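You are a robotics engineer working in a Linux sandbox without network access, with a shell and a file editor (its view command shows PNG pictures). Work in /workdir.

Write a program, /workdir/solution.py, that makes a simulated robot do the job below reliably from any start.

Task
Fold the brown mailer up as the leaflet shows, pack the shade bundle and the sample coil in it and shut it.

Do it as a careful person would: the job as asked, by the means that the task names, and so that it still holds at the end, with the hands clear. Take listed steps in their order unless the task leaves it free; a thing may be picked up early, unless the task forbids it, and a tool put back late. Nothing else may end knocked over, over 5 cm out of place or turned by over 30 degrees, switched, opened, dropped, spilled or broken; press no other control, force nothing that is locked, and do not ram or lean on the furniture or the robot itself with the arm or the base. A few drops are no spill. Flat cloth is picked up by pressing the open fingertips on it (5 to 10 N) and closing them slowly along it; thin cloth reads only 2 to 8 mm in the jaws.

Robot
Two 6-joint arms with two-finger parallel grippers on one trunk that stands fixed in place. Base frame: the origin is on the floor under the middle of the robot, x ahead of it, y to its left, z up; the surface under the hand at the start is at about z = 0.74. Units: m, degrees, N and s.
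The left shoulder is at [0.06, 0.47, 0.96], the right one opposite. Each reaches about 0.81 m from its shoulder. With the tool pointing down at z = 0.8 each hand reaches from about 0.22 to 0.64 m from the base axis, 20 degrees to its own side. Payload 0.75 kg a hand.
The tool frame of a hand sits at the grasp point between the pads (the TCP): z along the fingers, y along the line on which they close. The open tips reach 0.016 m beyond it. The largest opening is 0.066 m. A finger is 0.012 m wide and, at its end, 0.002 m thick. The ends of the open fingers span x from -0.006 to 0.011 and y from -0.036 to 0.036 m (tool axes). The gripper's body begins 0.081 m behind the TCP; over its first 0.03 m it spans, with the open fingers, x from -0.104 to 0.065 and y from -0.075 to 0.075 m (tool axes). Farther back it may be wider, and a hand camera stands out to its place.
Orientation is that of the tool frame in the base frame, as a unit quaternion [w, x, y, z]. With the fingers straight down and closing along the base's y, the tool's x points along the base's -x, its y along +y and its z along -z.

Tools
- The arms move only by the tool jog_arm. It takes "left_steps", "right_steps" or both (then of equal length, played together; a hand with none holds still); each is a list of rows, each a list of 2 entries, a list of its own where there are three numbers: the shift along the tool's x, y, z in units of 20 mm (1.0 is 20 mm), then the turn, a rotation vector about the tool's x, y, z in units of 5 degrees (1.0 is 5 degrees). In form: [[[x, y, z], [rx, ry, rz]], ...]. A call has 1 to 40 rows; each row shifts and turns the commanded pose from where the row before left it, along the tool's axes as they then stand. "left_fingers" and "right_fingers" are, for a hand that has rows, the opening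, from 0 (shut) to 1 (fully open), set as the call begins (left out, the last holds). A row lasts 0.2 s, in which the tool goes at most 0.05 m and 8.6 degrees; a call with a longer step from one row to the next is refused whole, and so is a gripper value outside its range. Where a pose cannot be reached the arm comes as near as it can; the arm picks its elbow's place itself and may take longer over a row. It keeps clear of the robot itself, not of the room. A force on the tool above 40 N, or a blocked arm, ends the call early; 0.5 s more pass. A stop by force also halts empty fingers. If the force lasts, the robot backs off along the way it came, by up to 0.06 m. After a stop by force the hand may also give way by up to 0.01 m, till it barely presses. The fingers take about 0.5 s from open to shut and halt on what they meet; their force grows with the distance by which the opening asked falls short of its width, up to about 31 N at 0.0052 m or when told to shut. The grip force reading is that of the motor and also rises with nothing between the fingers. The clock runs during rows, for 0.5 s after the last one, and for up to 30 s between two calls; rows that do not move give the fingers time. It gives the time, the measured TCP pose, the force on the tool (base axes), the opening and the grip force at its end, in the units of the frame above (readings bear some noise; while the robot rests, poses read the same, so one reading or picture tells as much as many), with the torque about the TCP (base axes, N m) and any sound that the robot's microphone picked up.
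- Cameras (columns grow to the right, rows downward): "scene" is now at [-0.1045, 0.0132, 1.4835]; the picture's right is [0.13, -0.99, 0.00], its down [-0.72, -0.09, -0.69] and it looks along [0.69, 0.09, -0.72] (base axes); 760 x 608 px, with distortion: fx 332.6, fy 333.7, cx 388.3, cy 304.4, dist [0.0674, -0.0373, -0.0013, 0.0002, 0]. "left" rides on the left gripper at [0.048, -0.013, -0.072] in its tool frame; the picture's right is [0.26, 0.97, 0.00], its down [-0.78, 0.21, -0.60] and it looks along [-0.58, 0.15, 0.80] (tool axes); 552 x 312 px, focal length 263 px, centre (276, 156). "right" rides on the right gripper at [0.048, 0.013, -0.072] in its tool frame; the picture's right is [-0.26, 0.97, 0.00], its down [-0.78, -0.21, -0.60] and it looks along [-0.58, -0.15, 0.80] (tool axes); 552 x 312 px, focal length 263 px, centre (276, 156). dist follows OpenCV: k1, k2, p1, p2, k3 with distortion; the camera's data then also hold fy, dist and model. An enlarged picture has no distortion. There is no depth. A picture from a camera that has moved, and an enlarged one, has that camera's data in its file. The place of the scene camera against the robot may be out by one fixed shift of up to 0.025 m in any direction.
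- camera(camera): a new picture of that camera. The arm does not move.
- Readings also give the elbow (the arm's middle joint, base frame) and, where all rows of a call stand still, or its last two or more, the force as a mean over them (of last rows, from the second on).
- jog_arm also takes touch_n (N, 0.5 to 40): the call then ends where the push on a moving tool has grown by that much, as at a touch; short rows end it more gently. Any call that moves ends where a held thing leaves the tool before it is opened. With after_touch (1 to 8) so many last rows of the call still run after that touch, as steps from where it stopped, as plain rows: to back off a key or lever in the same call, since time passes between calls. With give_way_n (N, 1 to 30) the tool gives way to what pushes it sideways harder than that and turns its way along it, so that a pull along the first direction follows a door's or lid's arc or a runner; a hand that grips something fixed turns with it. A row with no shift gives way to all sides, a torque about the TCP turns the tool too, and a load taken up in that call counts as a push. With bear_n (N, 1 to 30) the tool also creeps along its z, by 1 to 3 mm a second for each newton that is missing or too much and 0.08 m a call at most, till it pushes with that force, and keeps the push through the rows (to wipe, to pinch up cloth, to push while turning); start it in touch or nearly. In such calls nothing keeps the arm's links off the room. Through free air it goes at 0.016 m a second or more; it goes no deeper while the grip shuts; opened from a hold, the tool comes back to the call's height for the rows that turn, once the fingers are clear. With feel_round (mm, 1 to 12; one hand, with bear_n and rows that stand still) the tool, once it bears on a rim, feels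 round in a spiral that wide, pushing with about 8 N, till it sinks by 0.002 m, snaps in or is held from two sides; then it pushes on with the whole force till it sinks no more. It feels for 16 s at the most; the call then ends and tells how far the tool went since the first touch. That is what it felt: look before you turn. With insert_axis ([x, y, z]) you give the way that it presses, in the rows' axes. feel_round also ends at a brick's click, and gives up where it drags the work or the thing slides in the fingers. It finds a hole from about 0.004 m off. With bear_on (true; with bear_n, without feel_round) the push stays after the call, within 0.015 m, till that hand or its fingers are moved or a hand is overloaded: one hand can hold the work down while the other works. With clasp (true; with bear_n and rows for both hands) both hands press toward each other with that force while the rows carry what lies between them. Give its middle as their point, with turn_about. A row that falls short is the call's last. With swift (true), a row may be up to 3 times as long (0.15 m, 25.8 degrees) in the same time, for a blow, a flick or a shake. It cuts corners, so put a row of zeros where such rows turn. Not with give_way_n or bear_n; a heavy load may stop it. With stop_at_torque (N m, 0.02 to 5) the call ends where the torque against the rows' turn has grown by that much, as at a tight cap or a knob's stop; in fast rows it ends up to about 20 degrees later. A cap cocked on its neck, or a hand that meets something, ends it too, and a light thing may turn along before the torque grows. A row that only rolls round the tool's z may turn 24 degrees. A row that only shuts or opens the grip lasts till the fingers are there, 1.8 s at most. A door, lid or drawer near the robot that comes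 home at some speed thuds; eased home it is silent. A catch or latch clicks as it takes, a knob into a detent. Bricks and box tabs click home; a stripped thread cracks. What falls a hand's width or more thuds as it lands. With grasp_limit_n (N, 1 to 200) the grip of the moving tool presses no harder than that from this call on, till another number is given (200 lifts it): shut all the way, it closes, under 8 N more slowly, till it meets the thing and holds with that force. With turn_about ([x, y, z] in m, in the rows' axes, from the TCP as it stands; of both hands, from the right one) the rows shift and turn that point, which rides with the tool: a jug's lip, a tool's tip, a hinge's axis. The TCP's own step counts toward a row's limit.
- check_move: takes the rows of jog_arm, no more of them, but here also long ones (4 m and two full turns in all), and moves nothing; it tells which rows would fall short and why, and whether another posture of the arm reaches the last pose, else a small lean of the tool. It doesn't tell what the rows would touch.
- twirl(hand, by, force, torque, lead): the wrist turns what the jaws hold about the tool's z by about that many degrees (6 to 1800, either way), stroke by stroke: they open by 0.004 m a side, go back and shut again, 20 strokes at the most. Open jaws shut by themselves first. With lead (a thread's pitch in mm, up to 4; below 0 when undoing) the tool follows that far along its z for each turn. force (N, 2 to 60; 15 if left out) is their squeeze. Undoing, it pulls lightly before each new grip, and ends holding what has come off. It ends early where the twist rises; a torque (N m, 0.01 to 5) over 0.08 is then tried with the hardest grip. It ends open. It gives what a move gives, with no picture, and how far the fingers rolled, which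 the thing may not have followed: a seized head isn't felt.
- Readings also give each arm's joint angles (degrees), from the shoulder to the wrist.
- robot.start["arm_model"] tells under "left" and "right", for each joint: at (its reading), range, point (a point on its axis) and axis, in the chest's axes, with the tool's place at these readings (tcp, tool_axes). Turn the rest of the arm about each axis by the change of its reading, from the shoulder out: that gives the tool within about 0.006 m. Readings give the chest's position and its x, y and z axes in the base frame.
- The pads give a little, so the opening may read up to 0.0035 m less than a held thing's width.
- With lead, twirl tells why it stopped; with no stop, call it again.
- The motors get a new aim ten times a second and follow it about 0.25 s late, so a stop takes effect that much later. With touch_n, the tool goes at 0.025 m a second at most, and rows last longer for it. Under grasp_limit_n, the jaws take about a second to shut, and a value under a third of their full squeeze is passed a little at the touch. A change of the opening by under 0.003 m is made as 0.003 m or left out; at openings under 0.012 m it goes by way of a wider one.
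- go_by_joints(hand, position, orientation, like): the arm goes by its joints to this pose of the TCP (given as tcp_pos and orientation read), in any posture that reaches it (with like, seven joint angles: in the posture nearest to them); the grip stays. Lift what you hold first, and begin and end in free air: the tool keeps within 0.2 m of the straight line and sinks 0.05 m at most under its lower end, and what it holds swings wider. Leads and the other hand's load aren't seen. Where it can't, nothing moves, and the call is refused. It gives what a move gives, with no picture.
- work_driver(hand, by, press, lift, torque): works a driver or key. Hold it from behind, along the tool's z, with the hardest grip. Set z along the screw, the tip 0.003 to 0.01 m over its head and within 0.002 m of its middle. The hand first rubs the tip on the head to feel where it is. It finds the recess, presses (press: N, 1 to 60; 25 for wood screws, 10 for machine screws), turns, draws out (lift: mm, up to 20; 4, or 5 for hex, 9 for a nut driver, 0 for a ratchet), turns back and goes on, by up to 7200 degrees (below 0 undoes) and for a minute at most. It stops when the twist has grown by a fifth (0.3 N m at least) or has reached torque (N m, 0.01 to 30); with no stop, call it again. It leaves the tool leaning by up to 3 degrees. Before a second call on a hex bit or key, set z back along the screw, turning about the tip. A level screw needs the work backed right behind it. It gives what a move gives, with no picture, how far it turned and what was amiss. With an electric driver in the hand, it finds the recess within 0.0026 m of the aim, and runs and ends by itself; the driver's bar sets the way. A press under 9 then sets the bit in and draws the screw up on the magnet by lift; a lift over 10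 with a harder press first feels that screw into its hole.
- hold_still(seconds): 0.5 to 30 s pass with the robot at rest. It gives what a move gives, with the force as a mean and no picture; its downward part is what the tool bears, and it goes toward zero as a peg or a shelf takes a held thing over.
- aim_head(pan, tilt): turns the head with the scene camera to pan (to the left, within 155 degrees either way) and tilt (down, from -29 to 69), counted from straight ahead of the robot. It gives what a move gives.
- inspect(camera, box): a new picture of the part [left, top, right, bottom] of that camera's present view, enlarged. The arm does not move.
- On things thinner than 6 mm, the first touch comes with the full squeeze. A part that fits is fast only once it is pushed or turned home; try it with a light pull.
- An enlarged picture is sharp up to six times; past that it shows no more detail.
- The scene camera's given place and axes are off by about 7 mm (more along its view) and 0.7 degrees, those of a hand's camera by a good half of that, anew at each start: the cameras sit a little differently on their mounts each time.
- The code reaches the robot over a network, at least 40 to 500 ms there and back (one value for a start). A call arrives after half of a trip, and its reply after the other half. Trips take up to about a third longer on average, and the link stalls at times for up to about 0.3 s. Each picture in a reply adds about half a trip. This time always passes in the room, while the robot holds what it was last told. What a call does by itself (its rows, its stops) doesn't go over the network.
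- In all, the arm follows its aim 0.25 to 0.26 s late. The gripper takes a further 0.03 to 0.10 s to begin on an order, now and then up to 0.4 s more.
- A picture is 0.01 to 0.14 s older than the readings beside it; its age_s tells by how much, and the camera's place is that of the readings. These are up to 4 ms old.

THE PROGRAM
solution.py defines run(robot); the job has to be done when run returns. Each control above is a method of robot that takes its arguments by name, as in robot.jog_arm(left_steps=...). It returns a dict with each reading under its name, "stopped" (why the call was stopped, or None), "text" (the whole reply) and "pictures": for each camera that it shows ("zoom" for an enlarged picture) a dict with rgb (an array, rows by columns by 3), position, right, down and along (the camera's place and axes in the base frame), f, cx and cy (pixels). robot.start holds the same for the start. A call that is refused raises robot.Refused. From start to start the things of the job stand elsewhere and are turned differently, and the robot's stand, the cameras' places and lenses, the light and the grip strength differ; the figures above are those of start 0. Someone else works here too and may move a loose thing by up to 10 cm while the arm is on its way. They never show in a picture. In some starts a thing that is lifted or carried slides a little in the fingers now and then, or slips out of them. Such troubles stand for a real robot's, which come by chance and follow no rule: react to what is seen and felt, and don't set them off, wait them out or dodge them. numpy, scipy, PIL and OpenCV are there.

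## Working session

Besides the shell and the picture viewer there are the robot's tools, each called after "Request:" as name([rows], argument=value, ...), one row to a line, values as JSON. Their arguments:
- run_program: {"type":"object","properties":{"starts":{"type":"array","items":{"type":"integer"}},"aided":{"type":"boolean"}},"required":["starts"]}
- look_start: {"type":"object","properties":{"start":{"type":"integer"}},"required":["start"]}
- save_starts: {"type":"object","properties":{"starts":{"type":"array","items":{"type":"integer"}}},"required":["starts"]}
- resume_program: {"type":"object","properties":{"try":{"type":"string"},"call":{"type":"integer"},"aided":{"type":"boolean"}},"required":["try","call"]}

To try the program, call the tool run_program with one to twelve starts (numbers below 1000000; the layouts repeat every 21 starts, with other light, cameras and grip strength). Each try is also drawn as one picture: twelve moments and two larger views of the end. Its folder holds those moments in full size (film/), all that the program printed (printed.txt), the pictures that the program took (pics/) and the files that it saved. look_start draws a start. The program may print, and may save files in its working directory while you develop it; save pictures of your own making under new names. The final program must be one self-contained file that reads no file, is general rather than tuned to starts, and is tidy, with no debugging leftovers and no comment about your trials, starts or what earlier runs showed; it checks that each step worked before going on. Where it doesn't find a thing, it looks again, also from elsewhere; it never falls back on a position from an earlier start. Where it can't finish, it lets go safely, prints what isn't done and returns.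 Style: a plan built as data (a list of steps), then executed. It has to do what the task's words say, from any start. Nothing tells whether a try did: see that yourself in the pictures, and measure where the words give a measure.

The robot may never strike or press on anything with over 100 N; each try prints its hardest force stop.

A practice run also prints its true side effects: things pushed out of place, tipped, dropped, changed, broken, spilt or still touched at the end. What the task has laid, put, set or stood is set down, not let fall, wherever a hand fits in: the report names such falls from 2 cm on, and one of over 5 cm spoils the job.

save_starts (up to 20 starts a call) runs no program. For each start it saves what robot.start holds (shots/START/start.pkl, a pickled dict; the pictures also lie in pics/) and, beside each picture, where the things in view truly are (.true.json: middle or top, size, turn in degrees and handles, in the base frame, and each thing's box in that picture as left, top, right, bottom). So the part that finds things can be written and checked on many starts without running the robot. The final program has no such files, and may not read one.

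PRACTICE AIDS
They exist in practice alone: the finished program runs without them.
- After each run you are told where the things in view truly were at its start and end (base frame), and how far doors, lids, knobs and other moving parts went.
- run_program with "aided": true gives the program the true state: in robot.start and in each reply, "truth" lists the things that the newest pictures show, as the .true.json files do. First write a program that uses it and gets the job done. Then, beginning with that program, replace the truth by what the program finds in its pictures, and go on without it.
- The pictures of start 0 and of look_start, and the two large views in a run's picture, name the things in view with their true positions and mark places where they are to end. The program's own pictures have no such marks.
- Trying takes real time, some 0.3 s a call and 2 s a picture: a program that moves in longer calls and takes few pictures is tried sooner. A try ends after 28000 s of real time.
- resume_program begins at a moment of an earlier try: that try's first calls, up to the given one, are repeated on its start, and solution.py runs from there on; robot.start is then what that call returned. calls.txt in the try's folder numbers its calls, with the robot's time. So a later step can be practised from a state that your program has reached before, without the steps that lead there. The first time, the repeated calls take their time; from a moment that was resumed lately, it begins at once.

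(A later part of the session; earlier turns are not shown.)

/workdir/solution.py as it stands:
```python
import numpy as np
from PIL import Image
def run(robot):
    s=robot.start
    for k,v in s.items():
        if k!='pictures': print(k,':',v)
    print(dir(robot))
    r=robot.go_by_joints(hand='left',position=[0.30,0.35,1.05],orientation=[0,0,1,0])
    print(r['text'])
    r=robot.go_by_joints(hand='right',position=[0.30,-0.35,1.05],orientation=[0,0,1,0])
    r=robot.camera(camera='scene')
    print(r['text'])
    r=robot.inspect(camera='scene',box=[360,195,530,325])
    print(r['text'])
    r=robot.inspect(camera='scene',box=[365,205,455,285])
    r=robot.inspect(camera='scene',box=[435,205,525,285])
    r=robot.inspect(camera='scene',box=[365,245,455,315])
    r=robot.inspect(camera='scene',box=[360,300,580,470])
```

View /workdir/runs/002_start0/pics/004_zoom.png

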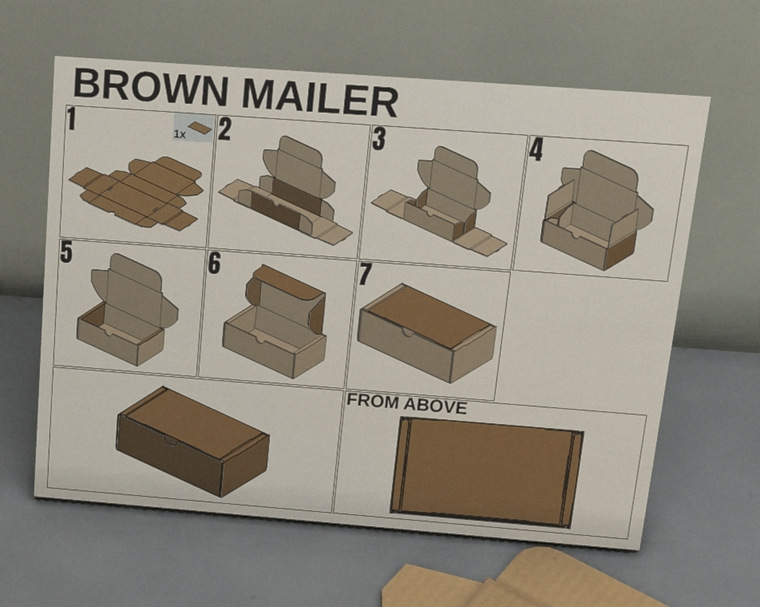

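View /workdir/runs/002_start0/pics/008_zoom.png

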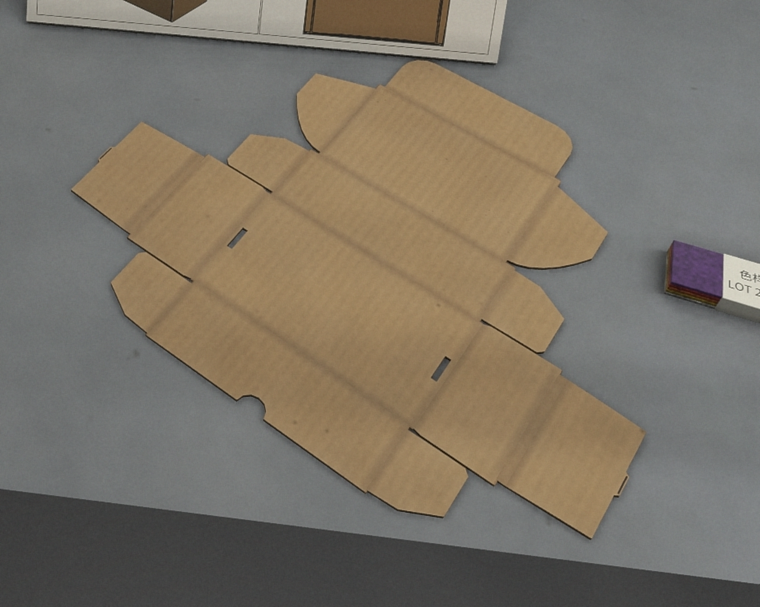

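View /workdir/runs/002_start0/film.png

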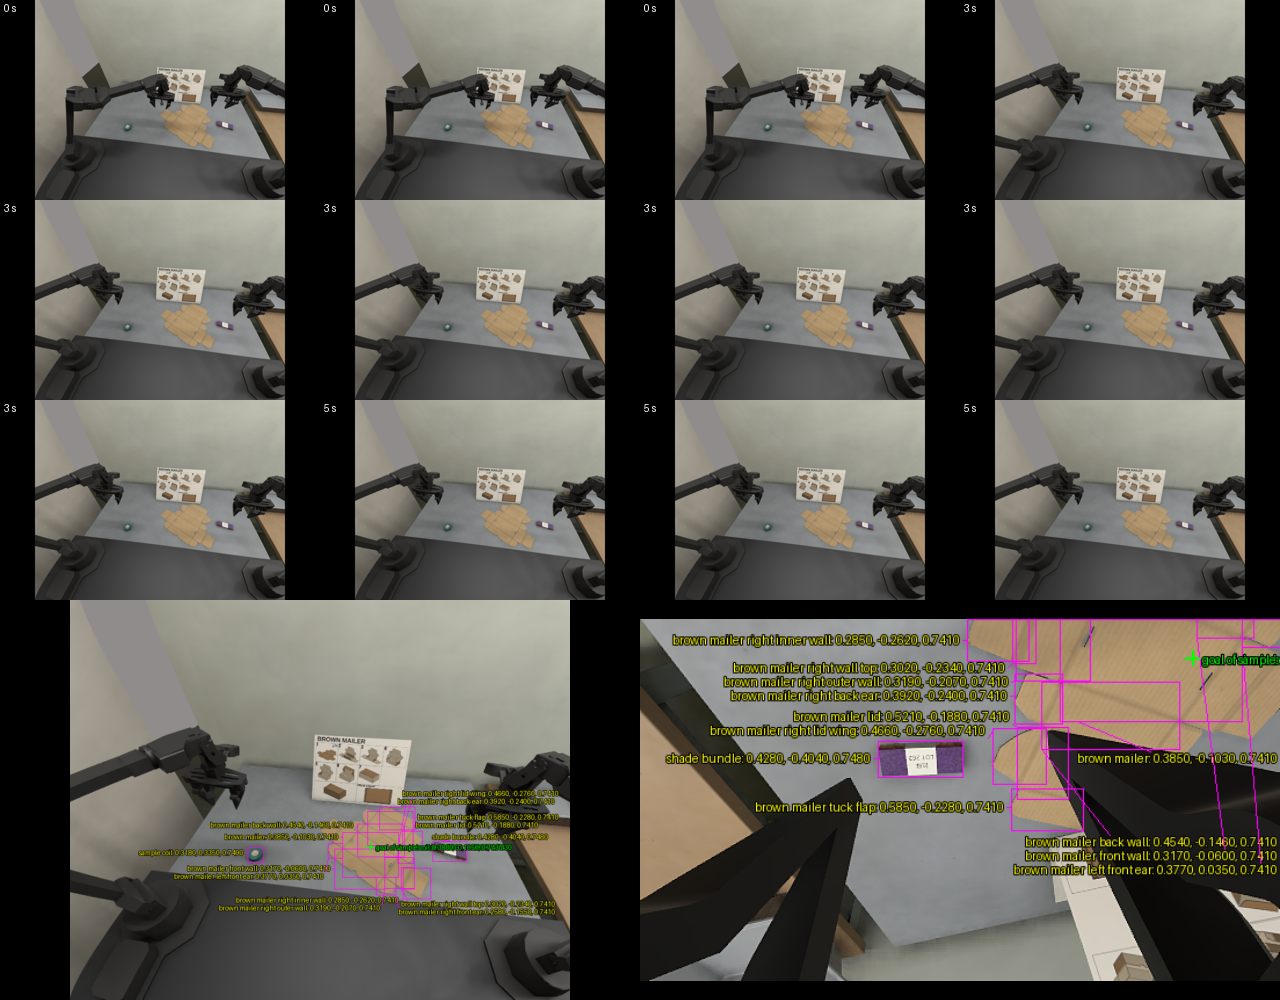

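View /workdir/runs/002_start0/pics/005_zoom.png

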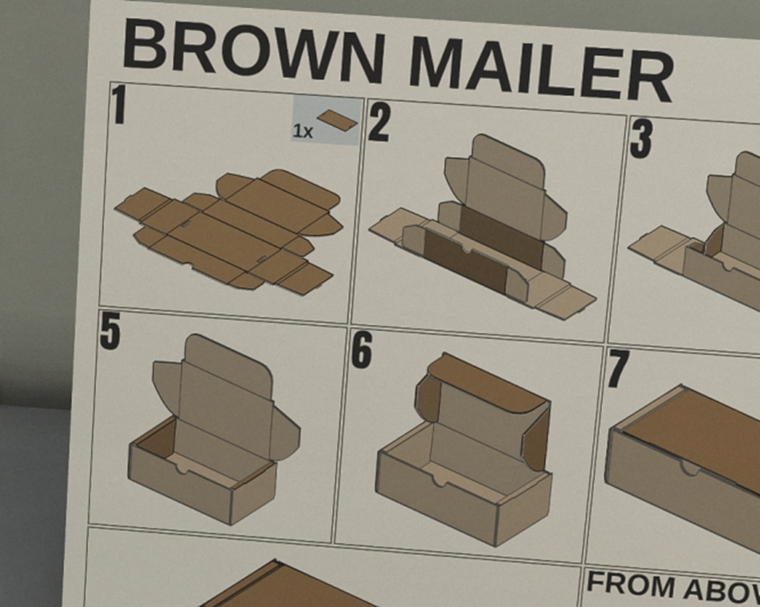

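View /workdir/runs/002_start0/pics/006_zoom.png

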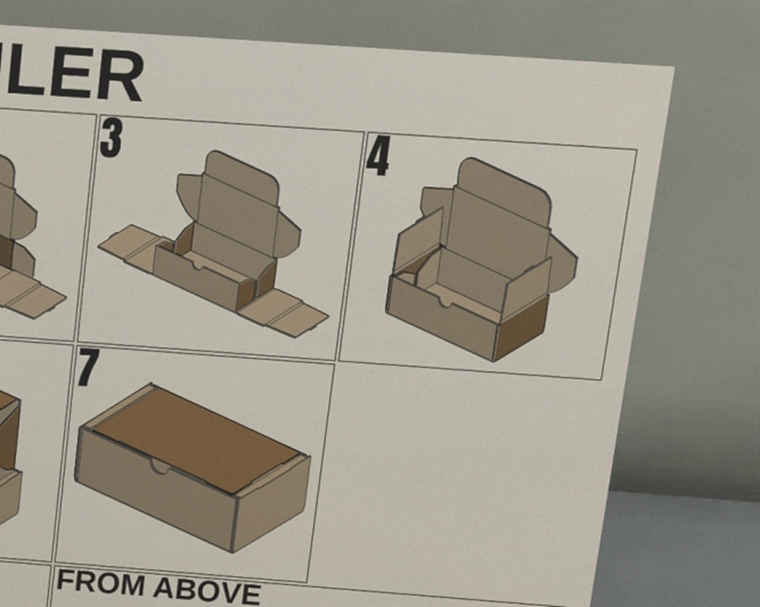

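```bash
cd /workdir; cat > /tmp/m.py <<'E'
import pickle, json, numpy as np
from PIL import Image
ims=[]
for i in range(20):
    s=pickle.load(open(f'shots/{i}/start.pkl','rb'))
    ims.append(s['pictures']['scene']['rgb'])
    T={}
    for c in ['scene','left','right']:
        for t in json.load(open(f'shots/{i}/pics/000_{c}.true.json'))['things']: T[t['name']]=t
    print(i, s['head pan, tilt'], s['pictures']['scene']['position'], s['pictures']['scene']['rgb'].shape, round(s['pictures']['scene']['f']))
    for n,t in T.items():
        if 'moves' not in t: print('    ',n,t.get('centre',t.get('top')),t['size'],t['yaw'])
W=Image.new('RGB',(5*400,4*320))
for i,a in enumerate(ims):
    W.paste(Image.fromarray(a).resize((400,320)),((i%5)*400,(i//5)*320))
W.save('/tmp/all.png')
E
python3 /tmp/m.py; pip list 2>/dev/null
```

```text
0 [7.3, 46.1] [-0.1045  0.0132  1.4835] (608, 760, 3) 333
     brown mailer [0.385, -0.103, 0.741] [0.186, 0.103, 0.003] -122.0
     shade bundle [0.428, -0.404, 0.748] [0.11, 0.041, 0.017] -104.0
     brown mailer inside [0.388, -0.105, 0.743] [0.142, 0.076] -122.0
     sample coil [0.318, 0.335, 0.749] [0.054, 0.054, 0.018] 111.0
1 [15.4, 53.3] [-0.1168  0.025   1.4712] (608, 760, 3) 349
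     brown mailer [0.38, 0.037, 0.741] [0.186, 0.103, 0.003] -148.0
     shade bundle [0.279, -0.205, 0.748] [0.11, 0.041, 0.017] 177.0
     brown mailer inside [0.383, 0.034, 0.743] [0.142, 0.076] -148.0
     sample coil [0.384, 0.309, 0.749] [0.054, 0.054, 0.018] 29.0
2 [7.1, 45.1] [-0.1031  0.013   1.4854] (608, 760, 3) 383
     brown mailer [0.341, -0.035, 0.741] [0.186, 0.103, 0.003] -90.0
     shade bundle [0.622, -0.321, 0.748] [0.11, 0.041, 0.017] -50.0
     brown mailer inside [0.345, -0.035, 0.743] [0.142, 0.076] -90.0
     sample coil [0.448, 0.323, 0.749] [0.054, 0.054, 0.018] 30.0
3 [0.3, 58.6] [-1.2150e-01  4.0000e-04  1.4629e+00] (608, 760, 3) 360
     brown mailer [0.486, -0.029, 0.741] [0.186, 0.103, 0.003] 126.0
     shade bundle [0.402, -0.304, 0.748] [0.11, 0.041, 0.017] 145.0
     brown mailer inside [0.483, -0.031, 0.743] [0.142, 0.076] 126.0
     sample coil [0.43, 0.284, 0.749] [0.054, 0.054, 0.018] 172.0
4 [9.4, 58.9] [-0.1231  0.0139  1.4625] (608, 760, 3) 336
     brown mailer [0.382, -0.009, 0.741] [0.186, 0.103, 0.003] -58.0
     shade bundle [0.287, -0.243, 0.748] [0.11, 0.041, 0.017] 109.0
     brown mailer inside [0.385, -0.007, 0.743] [0.142, 0.076] -58.0
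     sample coil [0.445, 0.433, 0.749] [0.054, 0.054, 0.018] -172.0
5 [-10.4, 55.9] [-0.1188 -0.0163  1.467 ] (608, 760, 3) 359
     brown mailer [0.462, 0.013, 0.741] [0.186, 0.103, 0.003] 83.0
     shade bundle [0.423, -0.354, 0.748] [0.11, 0.041, 0.017] -77.0
     brown mailer inside [0.458, 0.014, 0.743] [0.142, 0.076] 83.0
     sample coil [0.374, 0.308, 0.749] [0.054, 0.054, 0.018] -168.0
6 [-1.5, 51.5] [-0.1108 -0.0024  1.4741] (608, 760, 3) 382
     brown mailer [0.385, 0.01, 0.741] [0.186, 0.103, 0.003] -161.0
     shade bundle [0.477, -0.371, 0.748] [0.11, 0.041, 0.017] -12.0
     brown mailer inside [0.386, 0.006, 0.743] [0.142, 0.076] -161.0
     sample coil [0.44, 0.273, 0.749] [0.054, 0.054, 0.018] -125.0
7 [7.2, 47.9] [-0.1067  0.0127  1.4804] (608, 760, 3) 338
     brown mailer [0.361, 0.077, 0.741] [0.186, 0.103, 0.003] -104.0
     shade bundle [0.481, -0.249, 0.748] [0.11, 0.041, 0.017] 151.0
     brown mailer inside [0.365, 0.076, 0.743] [0.142, 0.076] -104.0
     sample coil [0.553, 0.372, 0.749] [0.054, 0.054, 0.018] 158.0
8 [-5.4, 50.1] [-0.1093 -0.0092  1.4765] (608, 760, 3) 372
     brown mailer [0.364, -0.09, 0.741] [0.186, 0.103, 0.003] -120.0
     shade bundle [0.342, -0.406, 0.748] [0.11, 0.041, 0.017] 142.0
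     brown mailer inside [0.368, -0.092, 0.743] [0.142, 0.076] -120.0
     sample coil [0.317, 0.314, 0.749] [0.054, 0.054, 0.018] -49.0
9 [1.5, 48.3] [-0.1065  0.0026  1.4796] (608, 760, 3) 397
     brown mailer [0.375, -0.029, 0.741] [0.186, 0.103, 0.003] -38.0
     shade bundle [0.354, -0.317, 0.748] [0.11, 0.041, 0.017] -120.0
     brown mailer inside [0.378, -0.026, 0.743] [0.142, 0.076] -38.0
     sample coil [0.368, 0.335, 0.749] [0.054, 0.054, 0.018] -146.0
10 [9.6, 56.2] [-0.119   0.015   1.4665] (608, 760, 3) 372
     brown mailer [0.341, -0.02, 0.741] [0.186, 0.103, 0.003] -39.0
     shade bundle [0.369, -0.254, 0.748] [0.11, 0.041, 0.017] -65.0
     brown mailer inside [0.344, -0.017, 0.743] [0.142, 0.076] -39.0
     sample coil [0.433, 0.377, 0.749] [0.054, 0.054, 0.018] 45.0
11 [-9.2, 60.3] [-0.1254 -0.0132  1.4604] (608, 760, 3) 371
     brown mailer [0.485, 0.015, 0.741] [0.186, 0.103, 0.003] 73.0
     shade bundle [0.377, -0.266, 0.748] [0.11, 0.041, 0.017] 27.0
     brown mailer inside [0.481, 0.016, 0.743] [0.142, 0.076] 73.0
     sample coil [0.35, 0.295, 0.749] [0.054, 0.054, 0.018] -9.0
12 [10.3, 64.4] [-0.1325  0.0136  1.4547] (608, 760, 3) 336
     brown mailer [0.401, 0.007, 0.741] [0.186, 0.103, 0.003] -43.0
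     shade bundle [0.534, -0.311, 0.748] [0.11, 0.041, 0.017] -62.0
     brown mailer inside [0.404, 0.01, 0.743] [0.142, 0.076] -43.0
     sample coil [0.325, 0.315, 0.749] [0.054, 0.054, 0.018] 19.0
13 [-10.3, 60.6] [-0.1261 -0.0147  1.46  ] (608, 760, 3) 335
     brown mailer [0.334, -0.081, 0.741] [0.186, 0.103, 0.003] -118.0
     shade bundle [0.396, -0.364, 0.748] [0.11, 0.041, 0.017] -169.0
     brown mailer inside [0.338, -0.083, 0.743] [0.142, 0.076] -118.0
     sample coil [0.505, 0.374, 0.749] [0.054, 0.054, 0.018] -166.0
14 [-16.1, 64.0] [-0.1336 -0.0212  1.4552] (608, 760, 3) 346
     brown mailer [0.446, -0.015, 0.741] [0.186, 0.103, 0.003] 124.0
     shade bundle [0.421, -0.378, 0.748] [0.11, 0.041, 0.017] 159.0
     brown mailer inside [0.442, -0.018, 0.743] [0.142, 0.076] 124.0
     sample coil [0.476, 0.289, 0.749] [0.054, 0.054, 0.018] -86.0
15 [-5.9, 62.2] [-0.1278 -0.0081  1.4577] (608, 760, 3) 333
     brown mailer [0.393, 0.064, 0.741] [0.186, 0.103, 0.003] 28.0
     shade bundle [0.56, -0.28, 0.748] [0.11, 0.041, 0.017] -24.0
     brown mailer inside [0.391, 0.067, 0.743] [0.142, 0.076] 28.0
     sample coil [0.507, 0.28, 0.749] [0.054, 0.054, 0.018] 57.0
16 [-4.2, 58.6] [-0.1217 -0.0062  1.4629] (608, 760, 3) 364
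     brown mailer [0.428, 0.073, 0.741] [0.186, 0.103, 0.003] 89.0
     shade bundle [0.321, -0.32, 0.748] [0.11, 0.041, 0.017] -51.0
     brown mailer inside [0.424, 0.073, 0.743] [0.142, 0.076] 89.0
     sample coil [0.399, 0.38, 0.749] [0.054, 0.054, 0.018] -148.0
17 [-7.3, 64.4] [-0.1319 -0.0097  1.4547] (608, 760, 3) 387
     brown mailer [0.398, 0.115, 0.741] [0.186, 0.103, 0.003] -87.0
     shade bundle [0.34, -0.301, 0.748] [0.11, 0.041, 0.017] 80.0
     brown mailer inside [0.402, 0.115, 0.743] [0.142, 0.076] -87.0
     sample coil [0.516, 0.324, 0.749] [0.054, 0.054, 0.018] 1.0
18 [-5.3, 49.8] [-0.1089 -0.0091  1.4771] (608, 760, 3) 333
     brown mailer [0.365, -0.017, 0.741] [0.186, 0.103, 0.003] 138.0
     shade bundle [0.504, -0.343, 0.748] [0.11, 0.041, 0.017] 154.0
     brown mailer inside [0.363, -0.02, 0.743] [0.142, 0.076] 138.0
     sample coil [0.425, 0.289, 0.749] [0.054, 0.054, 0.018] 170.0
19 [-12.1, 61.5] [-0.128  -0.017   1.4587] (608, 760, 3) 332
     brown mailer [0.381, -0.117, 0.741] [0.186, 0.103, 0.003] -133.0
     shade bundle [0.4, -0.408, 0.748] [0.11, 0.041, 0.017] -52.0
     brown mailer inside [0.383, -0.119, 0.743] [0.142, 0.076] -133.0
     sample coil [0.401, 0.346, 0.749] [0.054, 0.054, 0.018] 3.0
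```

View /tmp/all.png

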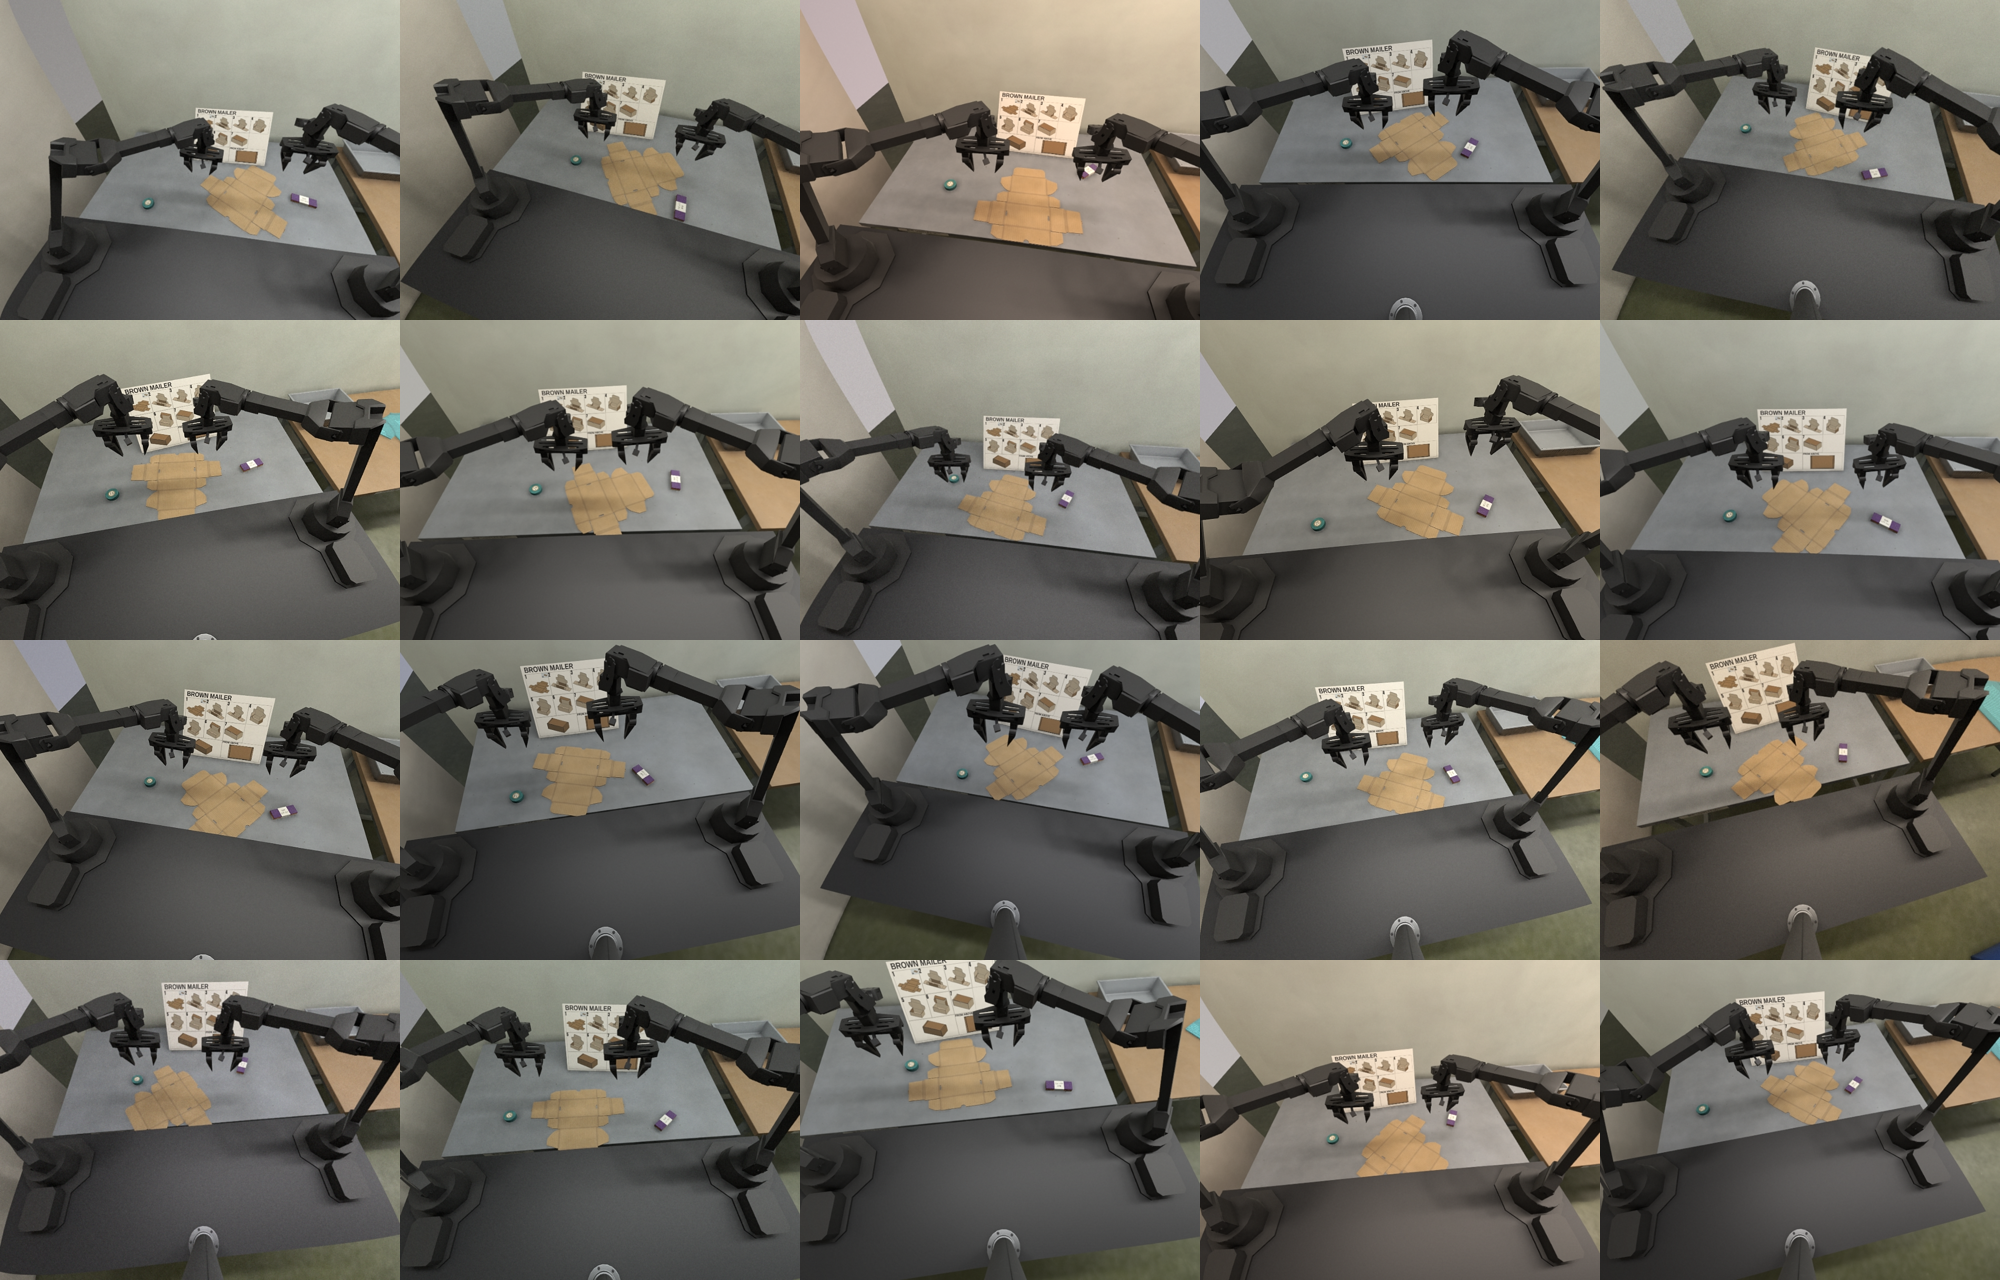

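```bash
cd /workdir; cat > /tmp/m.py <<'E'
import pickle, json, numpy as np, collections
D=collections.defaultdict(list)
for i in range(20):
    T={}
    for c in ['scene','left','right']:
        for t in json.load(open(f'shots/{i}/pics/000_{c}.true.json'))['things']: T[t['name']]=t
    m=T['brown mailer']; a=np.radians(m['yaw']); R=np.array([[np.cos(a),-np.sin(a),0],[np.sin(a),np.cos(a),0],[0,0,1]])
    for n,t in T.items():
        if 'moves' in t:
            f=lambda p:R.T@(np.array(p)-m['centre'])
            D[n].append(np.r_[f(t['centre']),f(t['pivot']),R.T@np.array(t['axis']),f(t['handles'][0]) if 'handles' in t else [0,0,0],t['now']])
np.set_printoptions(precision=1,suppress=True,linewidth=200)
for n in sorted(D): 
    a=np.array(D[n]); print(f'{n[13:]:20s}',len(a),a.mean(0)[:3]*1000,a.mean(0)[3:6]*1000,a.mean(0)[6:9],a.mean(0)[9:12]*1000, a[:,12].min(),a[:,12].max())
E
python3 /tmp/m.py; python3 -c "
import cv2,scipy,numpy;print(cv2.__version__,scipy.__version__,numpy.__version__)
import importlib
for m in ['matplotlib','mujoco','numba','torch','sklearn']:
    try: importlib.import_module(m); print(m,'ok')
    except Exception as e: print(m,'no')
"; which gcc g++ cc
mkdir -p dev; cat > dev/base.py <<'E'
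import time
import numpy as np
from scipy.spatial.transform import Rotation as Rot
np.set_printoptions(precision=4,suppress=True,linewidth=200)
def q2R(q): return Rot.from_quat([q[1],q[2],q[3],q[0]]).as_matrix()
def R2q(R):
    x,y,z,w=Rot.from_matrix(R).as_quat(); return [float(w),float(x),float(y),float(z)]
def unit(v): v=np.asarray(v,float); return v/np.linalg.norm(v)
def frame(z,y):
    z=unit(z); y=np.asarray(y,float); y=unit(y-z*(y@z)); return np.c_[np.cross(y,z),y,z]
E
cat dev/base.py > solution.py; cat >> solution.py <<'E'
def run(robot):
    t=time.time()
    def show(r,h='left'):
        nonlocal t
        print(round(time.time()-t,2),r['time_s'],r[h+'_tcp_pos'],r[h+'_orientation'],r[h+'_ft_force'],r['stopped'],list(r.get('pictures',{})),len(r.get('truth',[]))); t=time.time()
    r=robot.go_by_joints(hand='right',position=[0.30,-0.45,1.05],orientation=[0,0,1,0]); show(r,'right')
    r=robot.go_by_joints(hand='left',position=[0.40,0.0,0.95],orientation=[0,0,1,0]); show(r)
    r=robot.jog_arm(left_steps=[[[0,0,0],[0,0,0]]]); show(r); print(r['text'])
    for i in range(3):
        r=robot.jog_arm(left_steps=[[[0,0,0],[0,0,0]]]); show(r)
    for i in range(4):
        r=robot.jog_arm(left_steps=[[[0,0,.1],[0,0,0]]]); show(r)
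    for i in range(4):
        r=robot.jog_arm(left_steps=[[[0,0,-.1],[0,0,0]]]); show(r)
    for i in range(4):
        r=robot.jog_arm(left_steps=[[[0.1,0,0],[0,0,0]]]); show(r)
    for i in range(4):
        r=robot.jog_arm(left_steps=[[[-0.1,0,0],[0,0,0]]]); show(r)
    r=robot.check_move(left_steps=[[[0,0,5],[0,0,0]]]); print(r)
    r=robot.aim_head(pan=0,tilt=45); show(r)
    for z,y in [((0,-1,0),(1,0,1)),((0,-1,0),(1,0,-1))]:
        try:
            r=robot.go_by_joints(hand='left',position=[0.35,-0.05,1.05],orientation=R2q(frame(z,y))); show(r)
        except robot.Refused as e: print(e)
        robot.inspect(camera='scene',box=[280,220,460,364])
        r=robot.jog_arm(left_steps=[[[0,0,0],[0,0,0]]]*3,left_fingers=0); show(r)
        robot.inspect(camera='scene',box=[280,220,460,364])
        r=robot.jog_arm(left_steps=[[[0,0,0],[0,0,0]]]*3,left_fingers=1); show(r)
E
```

```text
back wall            17 [ 0.  81.2  0. ] [-0.1 51.4  0. ] [1. 0. 0.] [0. 0. 0.] -0.0 -0.0
front wall           16 [ -0.1 -80.7   0. ] [ -0.1 -51.6   0. ] [-1. -0.  0.] [0. 0. 0.] 0.0 0.0
left back ear        14 [-112.6   79.3    0. ] [-90.1  81.6   0. ] [-0.  1.  0.] [-129.6   75.4    0. ] 0.0 0.0
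left front ear       13 [-112.4  -79.7    0. ] [-89.9 -81.7   0. ] [-0.  1.  0.] [-129.4  -75.9    0. ] -0.0 -0.0
left inner wall      14 [-187.9   -0.3    0. ] [-159.3   -0.3    0. ] [-0.  1.  0.] [-209.3   -0.4    0. ] -0.0 -0.0
left lid wing        11 [-103.9  160.6    0. ] [-82.4 158.7   0. ] [-0.  1.  0.] [-124.3  170.7    0. ] 0.0 0.0
left outer wall      17 [-123.1    0.     0. ] [-93.3   0.    0. ] [-0.  1.  0.] [0. 0. 0.] -0.0 -0.0
left wall top        17 [-155.8   -0.4    0. ] [-152.4   -0.3    0. ] [-0.  1.  0.] [0. 0. 0.] -0.0 -0.0
lid                  13 [  0.2 160.6   0. ] [  0.1 110.3   0. ] [ 1. -0.  0.] [0. 0. 0.] -0.0 -0.0
right back ear       16 [112.5  79.4   0. ] [89.9 81.7  0. ] [ 0. -1.  0.] [129.3  75.7   0. ] 0.0 0.0
right front ear      14 [112.3 -79.5   0. ] [ 89.9 -81.7   0. ] [ 0. -1.  0.] [129.4 -75.6   0. ] -0.0 -0.0
right inner wall     17 [187.8   0.1   0. ] [159.    0.2   0. ] [ 0. -1.  0.] [209.1   0.1   0. ] -0.0 -0.0
right lid wing       14 [103.4 160.6   0. ] [ 82.  158.8   0. ] [ 0. -1.  0.] [123.8 170.8   0. ] 0.0 0.0
right outer wall     20 [123.1   0.1   0. ] [93.3  0.1  0. ] [ 0. -1.  0.] [0. 0. 0.] -0.0 -0.0
right wall top       18 [155.7   0.1   0. ] [152.3  -0.1   0. ] [ 0. -1.  0.] [0. 0. 0.] -0.0 -0.0
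tuck flap            9 [ -0.  236.1   0. ] [  0.2 210.    0. ] [1. 0. 0.] [  0.1 254.3   0. ] -0.0 -0.0
4.12.0 1.16.1 2.3.5
matplotlib no
mujoco ok
numba no
torch no
sklearn nowhich: no gcc in (/usr/local/sbin:/usr/local/bin:/usr/sbin:/usr/bin:/sbin:/bin)
which: no g++ in (/usr/local/sbin:/usr/local/bin:/usr/sbin:/usr/bin:/sbin:/bin)
which: no cc in (/usr/local/sbin:/usr/local/bin:/usr/sbin:/usr/bin:/sbin:/bin)
```

Request:
run_program(starts=[2], aided=true)

```text
start 2: the program crashed; ended at 2 s after 2 calls; force stops 0; side effects: none; picture: runs/003_start2/film.png
truly, at the start (base frame, m): brown mailer middle [0.341, -0.035, 0.741], turned -90.0 degrees; shade bundle middle [0.622, -0.321, 0.748], turned -50.0 degrees; brown mailer inside top [0.345, -0.035, 0.743], turned -90.0 degrees; sample coil middle [0.448, 0.323, 0.749], turned 30.0 degrees; brown mailer right inner wall middle [0.342, -0.223, 0.741], turned to -0.0 degrees (shut 90.0, open 0.0); brown mailer right wall top middle [0.342, -0.191, 0.741], turned to -0.0 degrees (shut 90.0, open 0.0); brown mailer right outer wall middle [0.342, -0.158, 0.741], turned to -0.0 degrees (shut 90.0, open 0.0); brown mailer right back ear middle [0.421, -0.147, 0.741], turned to 0.0 degrees (shut 90.0, open 0.0); brown mailer left wall top middle [0.341, 0.121, 0.741], turned to -0.0 degrees (shut 90.0, open 0.0); brown mailer right front ear middle [0.262, -0.147, 0.741], turned to -0.0 degrees (shut 90.0, open 0.0); brown mailer left inner wall middle [0.341, 0.153, 0.741], turned to -0.0 degrees (shut 90.0, open 0.0); brown mailer left outer wall middle [0.341, 0.088, 0.741], turned to -0.0 degrees (shut 90.0, open 0.0); brown mailer left front ear middle [0.262, 0.077, 0.741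], turned to -0.0 degrees (shut 90.0, open 0.0); brown mailer left back ear middle [0.421, 0.078, 0.741], turned to 0.0 degrees (shut 90.0, open 0.0); brown mailer right lid wing middle [0.502, -0.138, 0.741], turned to 0.0 degrees (shut 90.0, open 0.0); brown mailer back wall middle [0.423, -0.035, 0.741], turned to -0.0 degrees (shut 90.0, open 0.0)
truly, at the end (base frame, m): brown mailer middle [0.341, -0.035, 0.741], turned -90.0 degrees; shade bundle middle [0.622, -0.321, 0.748], turned -50.0 degrees; brown mailer inside top [0.345, -0.035, 0.743], turned -90.0 degrees; sample coil middle [0.448, 0.323, 0.749], turned 30.0 degrees; brown mailer left wall top middle [0.341, 0.121, 0.741], turned to -0.0 degrees (shut 90.0, open 0.0); brown mailer left inner wall middle [0.341, 0.153, 0.741], turned to -0.0 degrees (shut 90.0, open 0.0); brown mailer left outer wall middle [0.341, 0.088, 0.741], turned to -0.0 degrees (shut 90.0, open 0.0); brown mailer left front ear middle [0.262, 0.077, 0.741], turned to -0.0 degrees (shut 90.0, open 0.0); brown mailer left back ear middle [0.421, 0.078, 0.741], turned to 0.0 degrees (shut 90.0, open 0.0); brown mailer front wall middle [0.261, -0.035, 0.741], turned to 0.0 degrees (shut 90.0, open 0.0); brown mailer left lid wing middle [0.502, 0.069, 0.741], turned to 0.0 degrees (shut 90.0, open 0.0); brown mailer back wall middle [0.423, -0.035, 0.741], turned to -0.0 degrees (shut 90.0, open 0.0); brown mailer lid middle [0.502, -0.035, 0.741], turned to -0.0 degrees (shut 90.0, open 0.0); brown mailer right inner wall middle [0.342, -0.223, 0.741], turned to -0.0 degrees (shut 90.0, open 0.0); brown mailer right front ear middle [0.262, -0.147, 0.741], turned to -0.0 degrees (shut 90.0, open 0.0); brown mailer right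 wall top middle [0.342, -0.191, 0.741], turned to -0.0 degrees (shut 90.0, open 0.0)
truly, parts that move: brown mailer right inner wall turns from 90 (shut) to 0 (open) degrees: -0 at the start, -0 to -0 on the way, -0 at the end; brown mailer right wall top turns from 90 (shut) to 0 (open) degrees: -0 at the start, -0 to -0 on the way, -0 at the end; brown mailer right outer wall turns from 90 (shut) to 0 (open) degrees: -0 at the start, -0 to -0 on the way, -0 at the end; brown mailer right back ear turns from 90 (shut) to 0 (open) degrees: 0 at the start, 0 to 0 on the way, 0 at the end; brown mailer left wall top turns from 90 (shut) to 0 (open) degrees: -0 at the start, -0 to -0 on the way, -0 at the end; brown mailer right front ear turns from 90 (shut) to 0 (open) degrees: -0 at the start, -0 to -0 on the way, -0 at the end; brown mailer left inner wall turns from 90 (shut) to 0 (open) degrees: -0 at the start, -0 to -0 on the way, -0 at the end; brown mailer left outer wall turns from 90 (shut) to 0 (open) degrees: -0 at the start, -0 to -0 on the way, -0 at the end
0.57 1.6 [0.3018, -0.4489, 1.0467] [-0.006, -0.001, 1.0, -0.002] [4.0, 1.8, 2.0] None [] 16
Traceback (most recent call last):
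  File "solution.py", line 17, in run
    r=robot.go_by_joints(hand='left',position=[0.40,0.0,0.95],orientation=[0,0,1,0]); show(r)
Refused: it found no way there; nothing moved
```

```bash
cd /workdir; cat >> dev/base.py <<'E'
class Kin:
    """Forward and inverse kinematics of one arm, from the robot's arm model."""
    def __init__(self,start,side):
        m=start['arm_model'][side]; k=[0,1,3,4,5,6]
        C=np.array(start['chest axes']).T; c=np.array(start['chest position'])
        self.q0=np.radians(m['at'])[k]; self.lim=np.radians(m['range'])[k]
        self.pt=np.array(m['point'])[k]@C.T+c; self.ax=np.array(m['axis'])[k]@C.T
        self.ax/=np.linalg.norm(self.ax,axis=1)[:,None]
        self.p0=C@np.array(m['tcp'])+c; self.R0=Rot.from_matrix(C@np.array(m['tool_axes']).T).as_matrix()
    def fk(self,q):
        Rs=Rot.from_rotvec(self.ax*(q-self.q0)[:,None]).as_matrix()
        R=np.eye(3); t=np.zeros(3); P=[];A=[]
        for i in range(6):
            P.append(R@self.pt[i]+t); A.append(R@self.ax[i])
            t=t+R@(self.pt[i]-Rs[i]@self.pt[i]); R=R@Rs[i]
        return R@self.p0+t,R@self.R0,np.array(P),np.array(A)
    def jac(self,q):
        p,R,P,A=self.fk(q); return np.r_[np.cross(A,p-P).T,A.T]
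    def ik(self,p,R,q,it=40):
        q=np.array(q,float)
        for _ in range(it):
            p1,R1,P,A=self.fk(q)
            e=np.r_[p-p1,.2*Rot.from_matrix(R@R1.T).as_rotvec()]
            if np.linalg.norm(e)<1e-4: break
            J=np.r_[np.cross(A,p1-P).T,.2*A.T]
            d=np.linalg.solve(J.T@J+1e-4*np.eye(6),J.T@e)
            q=np.clip(q+d*min(1,.4/np.abs(d).max()),self.lim[:,0],self.lim[:,1])
        return q,np.linalg.norm(e)
E
cat > /tmp/k.py <<'E'
exec(open('/workdir/dev/base.py').read())
import pickle
s=pickle.load(open('/workdir/shots/0/start.pkl','rb'))
K=Kin(s,'left')
p,R,P,A=K.fk(np.zeros(6)); print(p,R,P,A,sep='\n')
p,R,P,A=K.fk(np.radians([26.9, -16.0, 109.7, -0.1, 87.4, 27.1])); print(p,R2q(R))
K=Kin(s,'right')
p,R,P,A=K.fk(np.zeros(6)); print(p,R,P,A,sep='\n')
E
python3 /tmp/k.py
cat dev/base.py > solution.py; cat >> solution.py <<'E'
def run(robot):
    t=time.time()
    def show(r,h='left'):
        nonlocal t
        print(round(time.time()-t,2),r['time_s'],r[h+'_tcp_pos'],r[h+'_orientation'],r[h+'_ft_force'],r['stopped'],list(r.get('pictures',{})),len(r.get('truth',[]))); t=time.time()
    r=robot.go_by_joints(hand='right',position=[0.30,-0.45,1.05],orientation=[0,0,1,0]); show(r,'right')
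    r=robot.go_by_joints(hand='left',position=[0.33,0.1,0.85],orientation=[0,0,1,0]); show(r)
    r=robot.jog_arm(left_steps=[[[0,0,0],[0,0,0]]]); show(r); print(r['text'][-400:])
    for i in range(3):
        r=robot.jog_arm(left_steps=[[[0,0,0],[0,0,0]]]); show(r)
    for i in range(4):
        r=robot.jog_arm(left_steps=[[[0,0,.1],[0,0,0]]]); show(r)
    for i in range(4):
        r=robot.jog_arm(left_steps=[[[0,0,-.1],[0,0,0]]]); show(r)
    for i in range(4):
        r=robot.jog_arm(left_steps=[[[0.1,0,0],[0,0,0]]]); show(r)
    for i in range(4):
        r=robot.jog_arm(left_steps=[[[-0.1,0,0],[0,0,0]]]); show(r)
    r=robot.check_move(left_steps=[[[0,0,3],[0,0,0]]]); print({k:v for k,v in r.items() if k!='truth'})
    r=robot.aim_head(pan=0,tilt=45); show(r)
    for z,y in [((0,-1,0),(1,0,1)),((0,-1,0),(1,0,-1))]:
        try:
            r=robot.go_by_joints(hand='left',position=[0.35,-0.05,1.05],orientation=R2q(frame(z,y))); show(r)
        except robot.Refused as e: print(e)
        robot.inspect(camera='scene',box=[280,220,460,364])
        r=robot.jog_arm(left_steps=[[[0,0,0],[0,0,0]]]*3,left_fingers=0); show(r)
        robot.inspect(camera='scene',box=[280,220,460,364])
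        r=robot.jog_arm(left_steps=[[[0,0,0],[0,0,0]]]*3,left_fingers=1); show(r)
E
```

```text
[0.1194 0.4701 1.7597]
[[ 1.      0.0014 -0.0009]
 [-0.0014  1.     -0.    ]
 [ 0.0009  0.0001  1.    ]]
[[0.06   0.4702 0.9119]
 [0.06   0.4702 0.9599]
 [0.1195 0.4701 1.2599]
 [0.1196 0.4702 1.4599]
 [0.1195 0.4702 1.5599]
 [0.1195 0.4702 1.6647]]
[[ 0.      0.     -1.    ]
 [ 0.0005  1.      0.    ]
 [ 0.0005  1.     -0.    ]
 [ 0.      0.     -1.    ]
 [ 0.0005  1.      0.    ]
 [ 0.0001  0.     -1.    ]]
[0.3011 0.3481 1.0456] [-0.007725579493853526, -0.0019008841639410554, 0.9999554678542236, 0.005075861436264922]
[ 0.119  -0.4699  1.7597]
[[ 1.     -0.0005 -0.0008]
 [ 0.0005  1.      0.    ]
 [ 0.0008 -0.      1.    ]]
[[ 0.0596 -0.4698  0.9118]
 [ 0.0596 -0.4698  0.9599]
 [ 0.1191 -0.4699  1.2599]
 [ 0.1191 -0.4698  1.4599]
 [ 0.1191 -0.4699  1.56  ]
 [ 0.1191 -0.4698  1.6647]]
[[ 0.      0.      1.    ]
 [ 0.0003  1.      0.    ]
 [ 0.0003  1.      0.    ]
 [-0.0001  0.      1.    ]
 [ 0.0004  1.      0.    ]
 [ 0.      0.      1.    ]]
```

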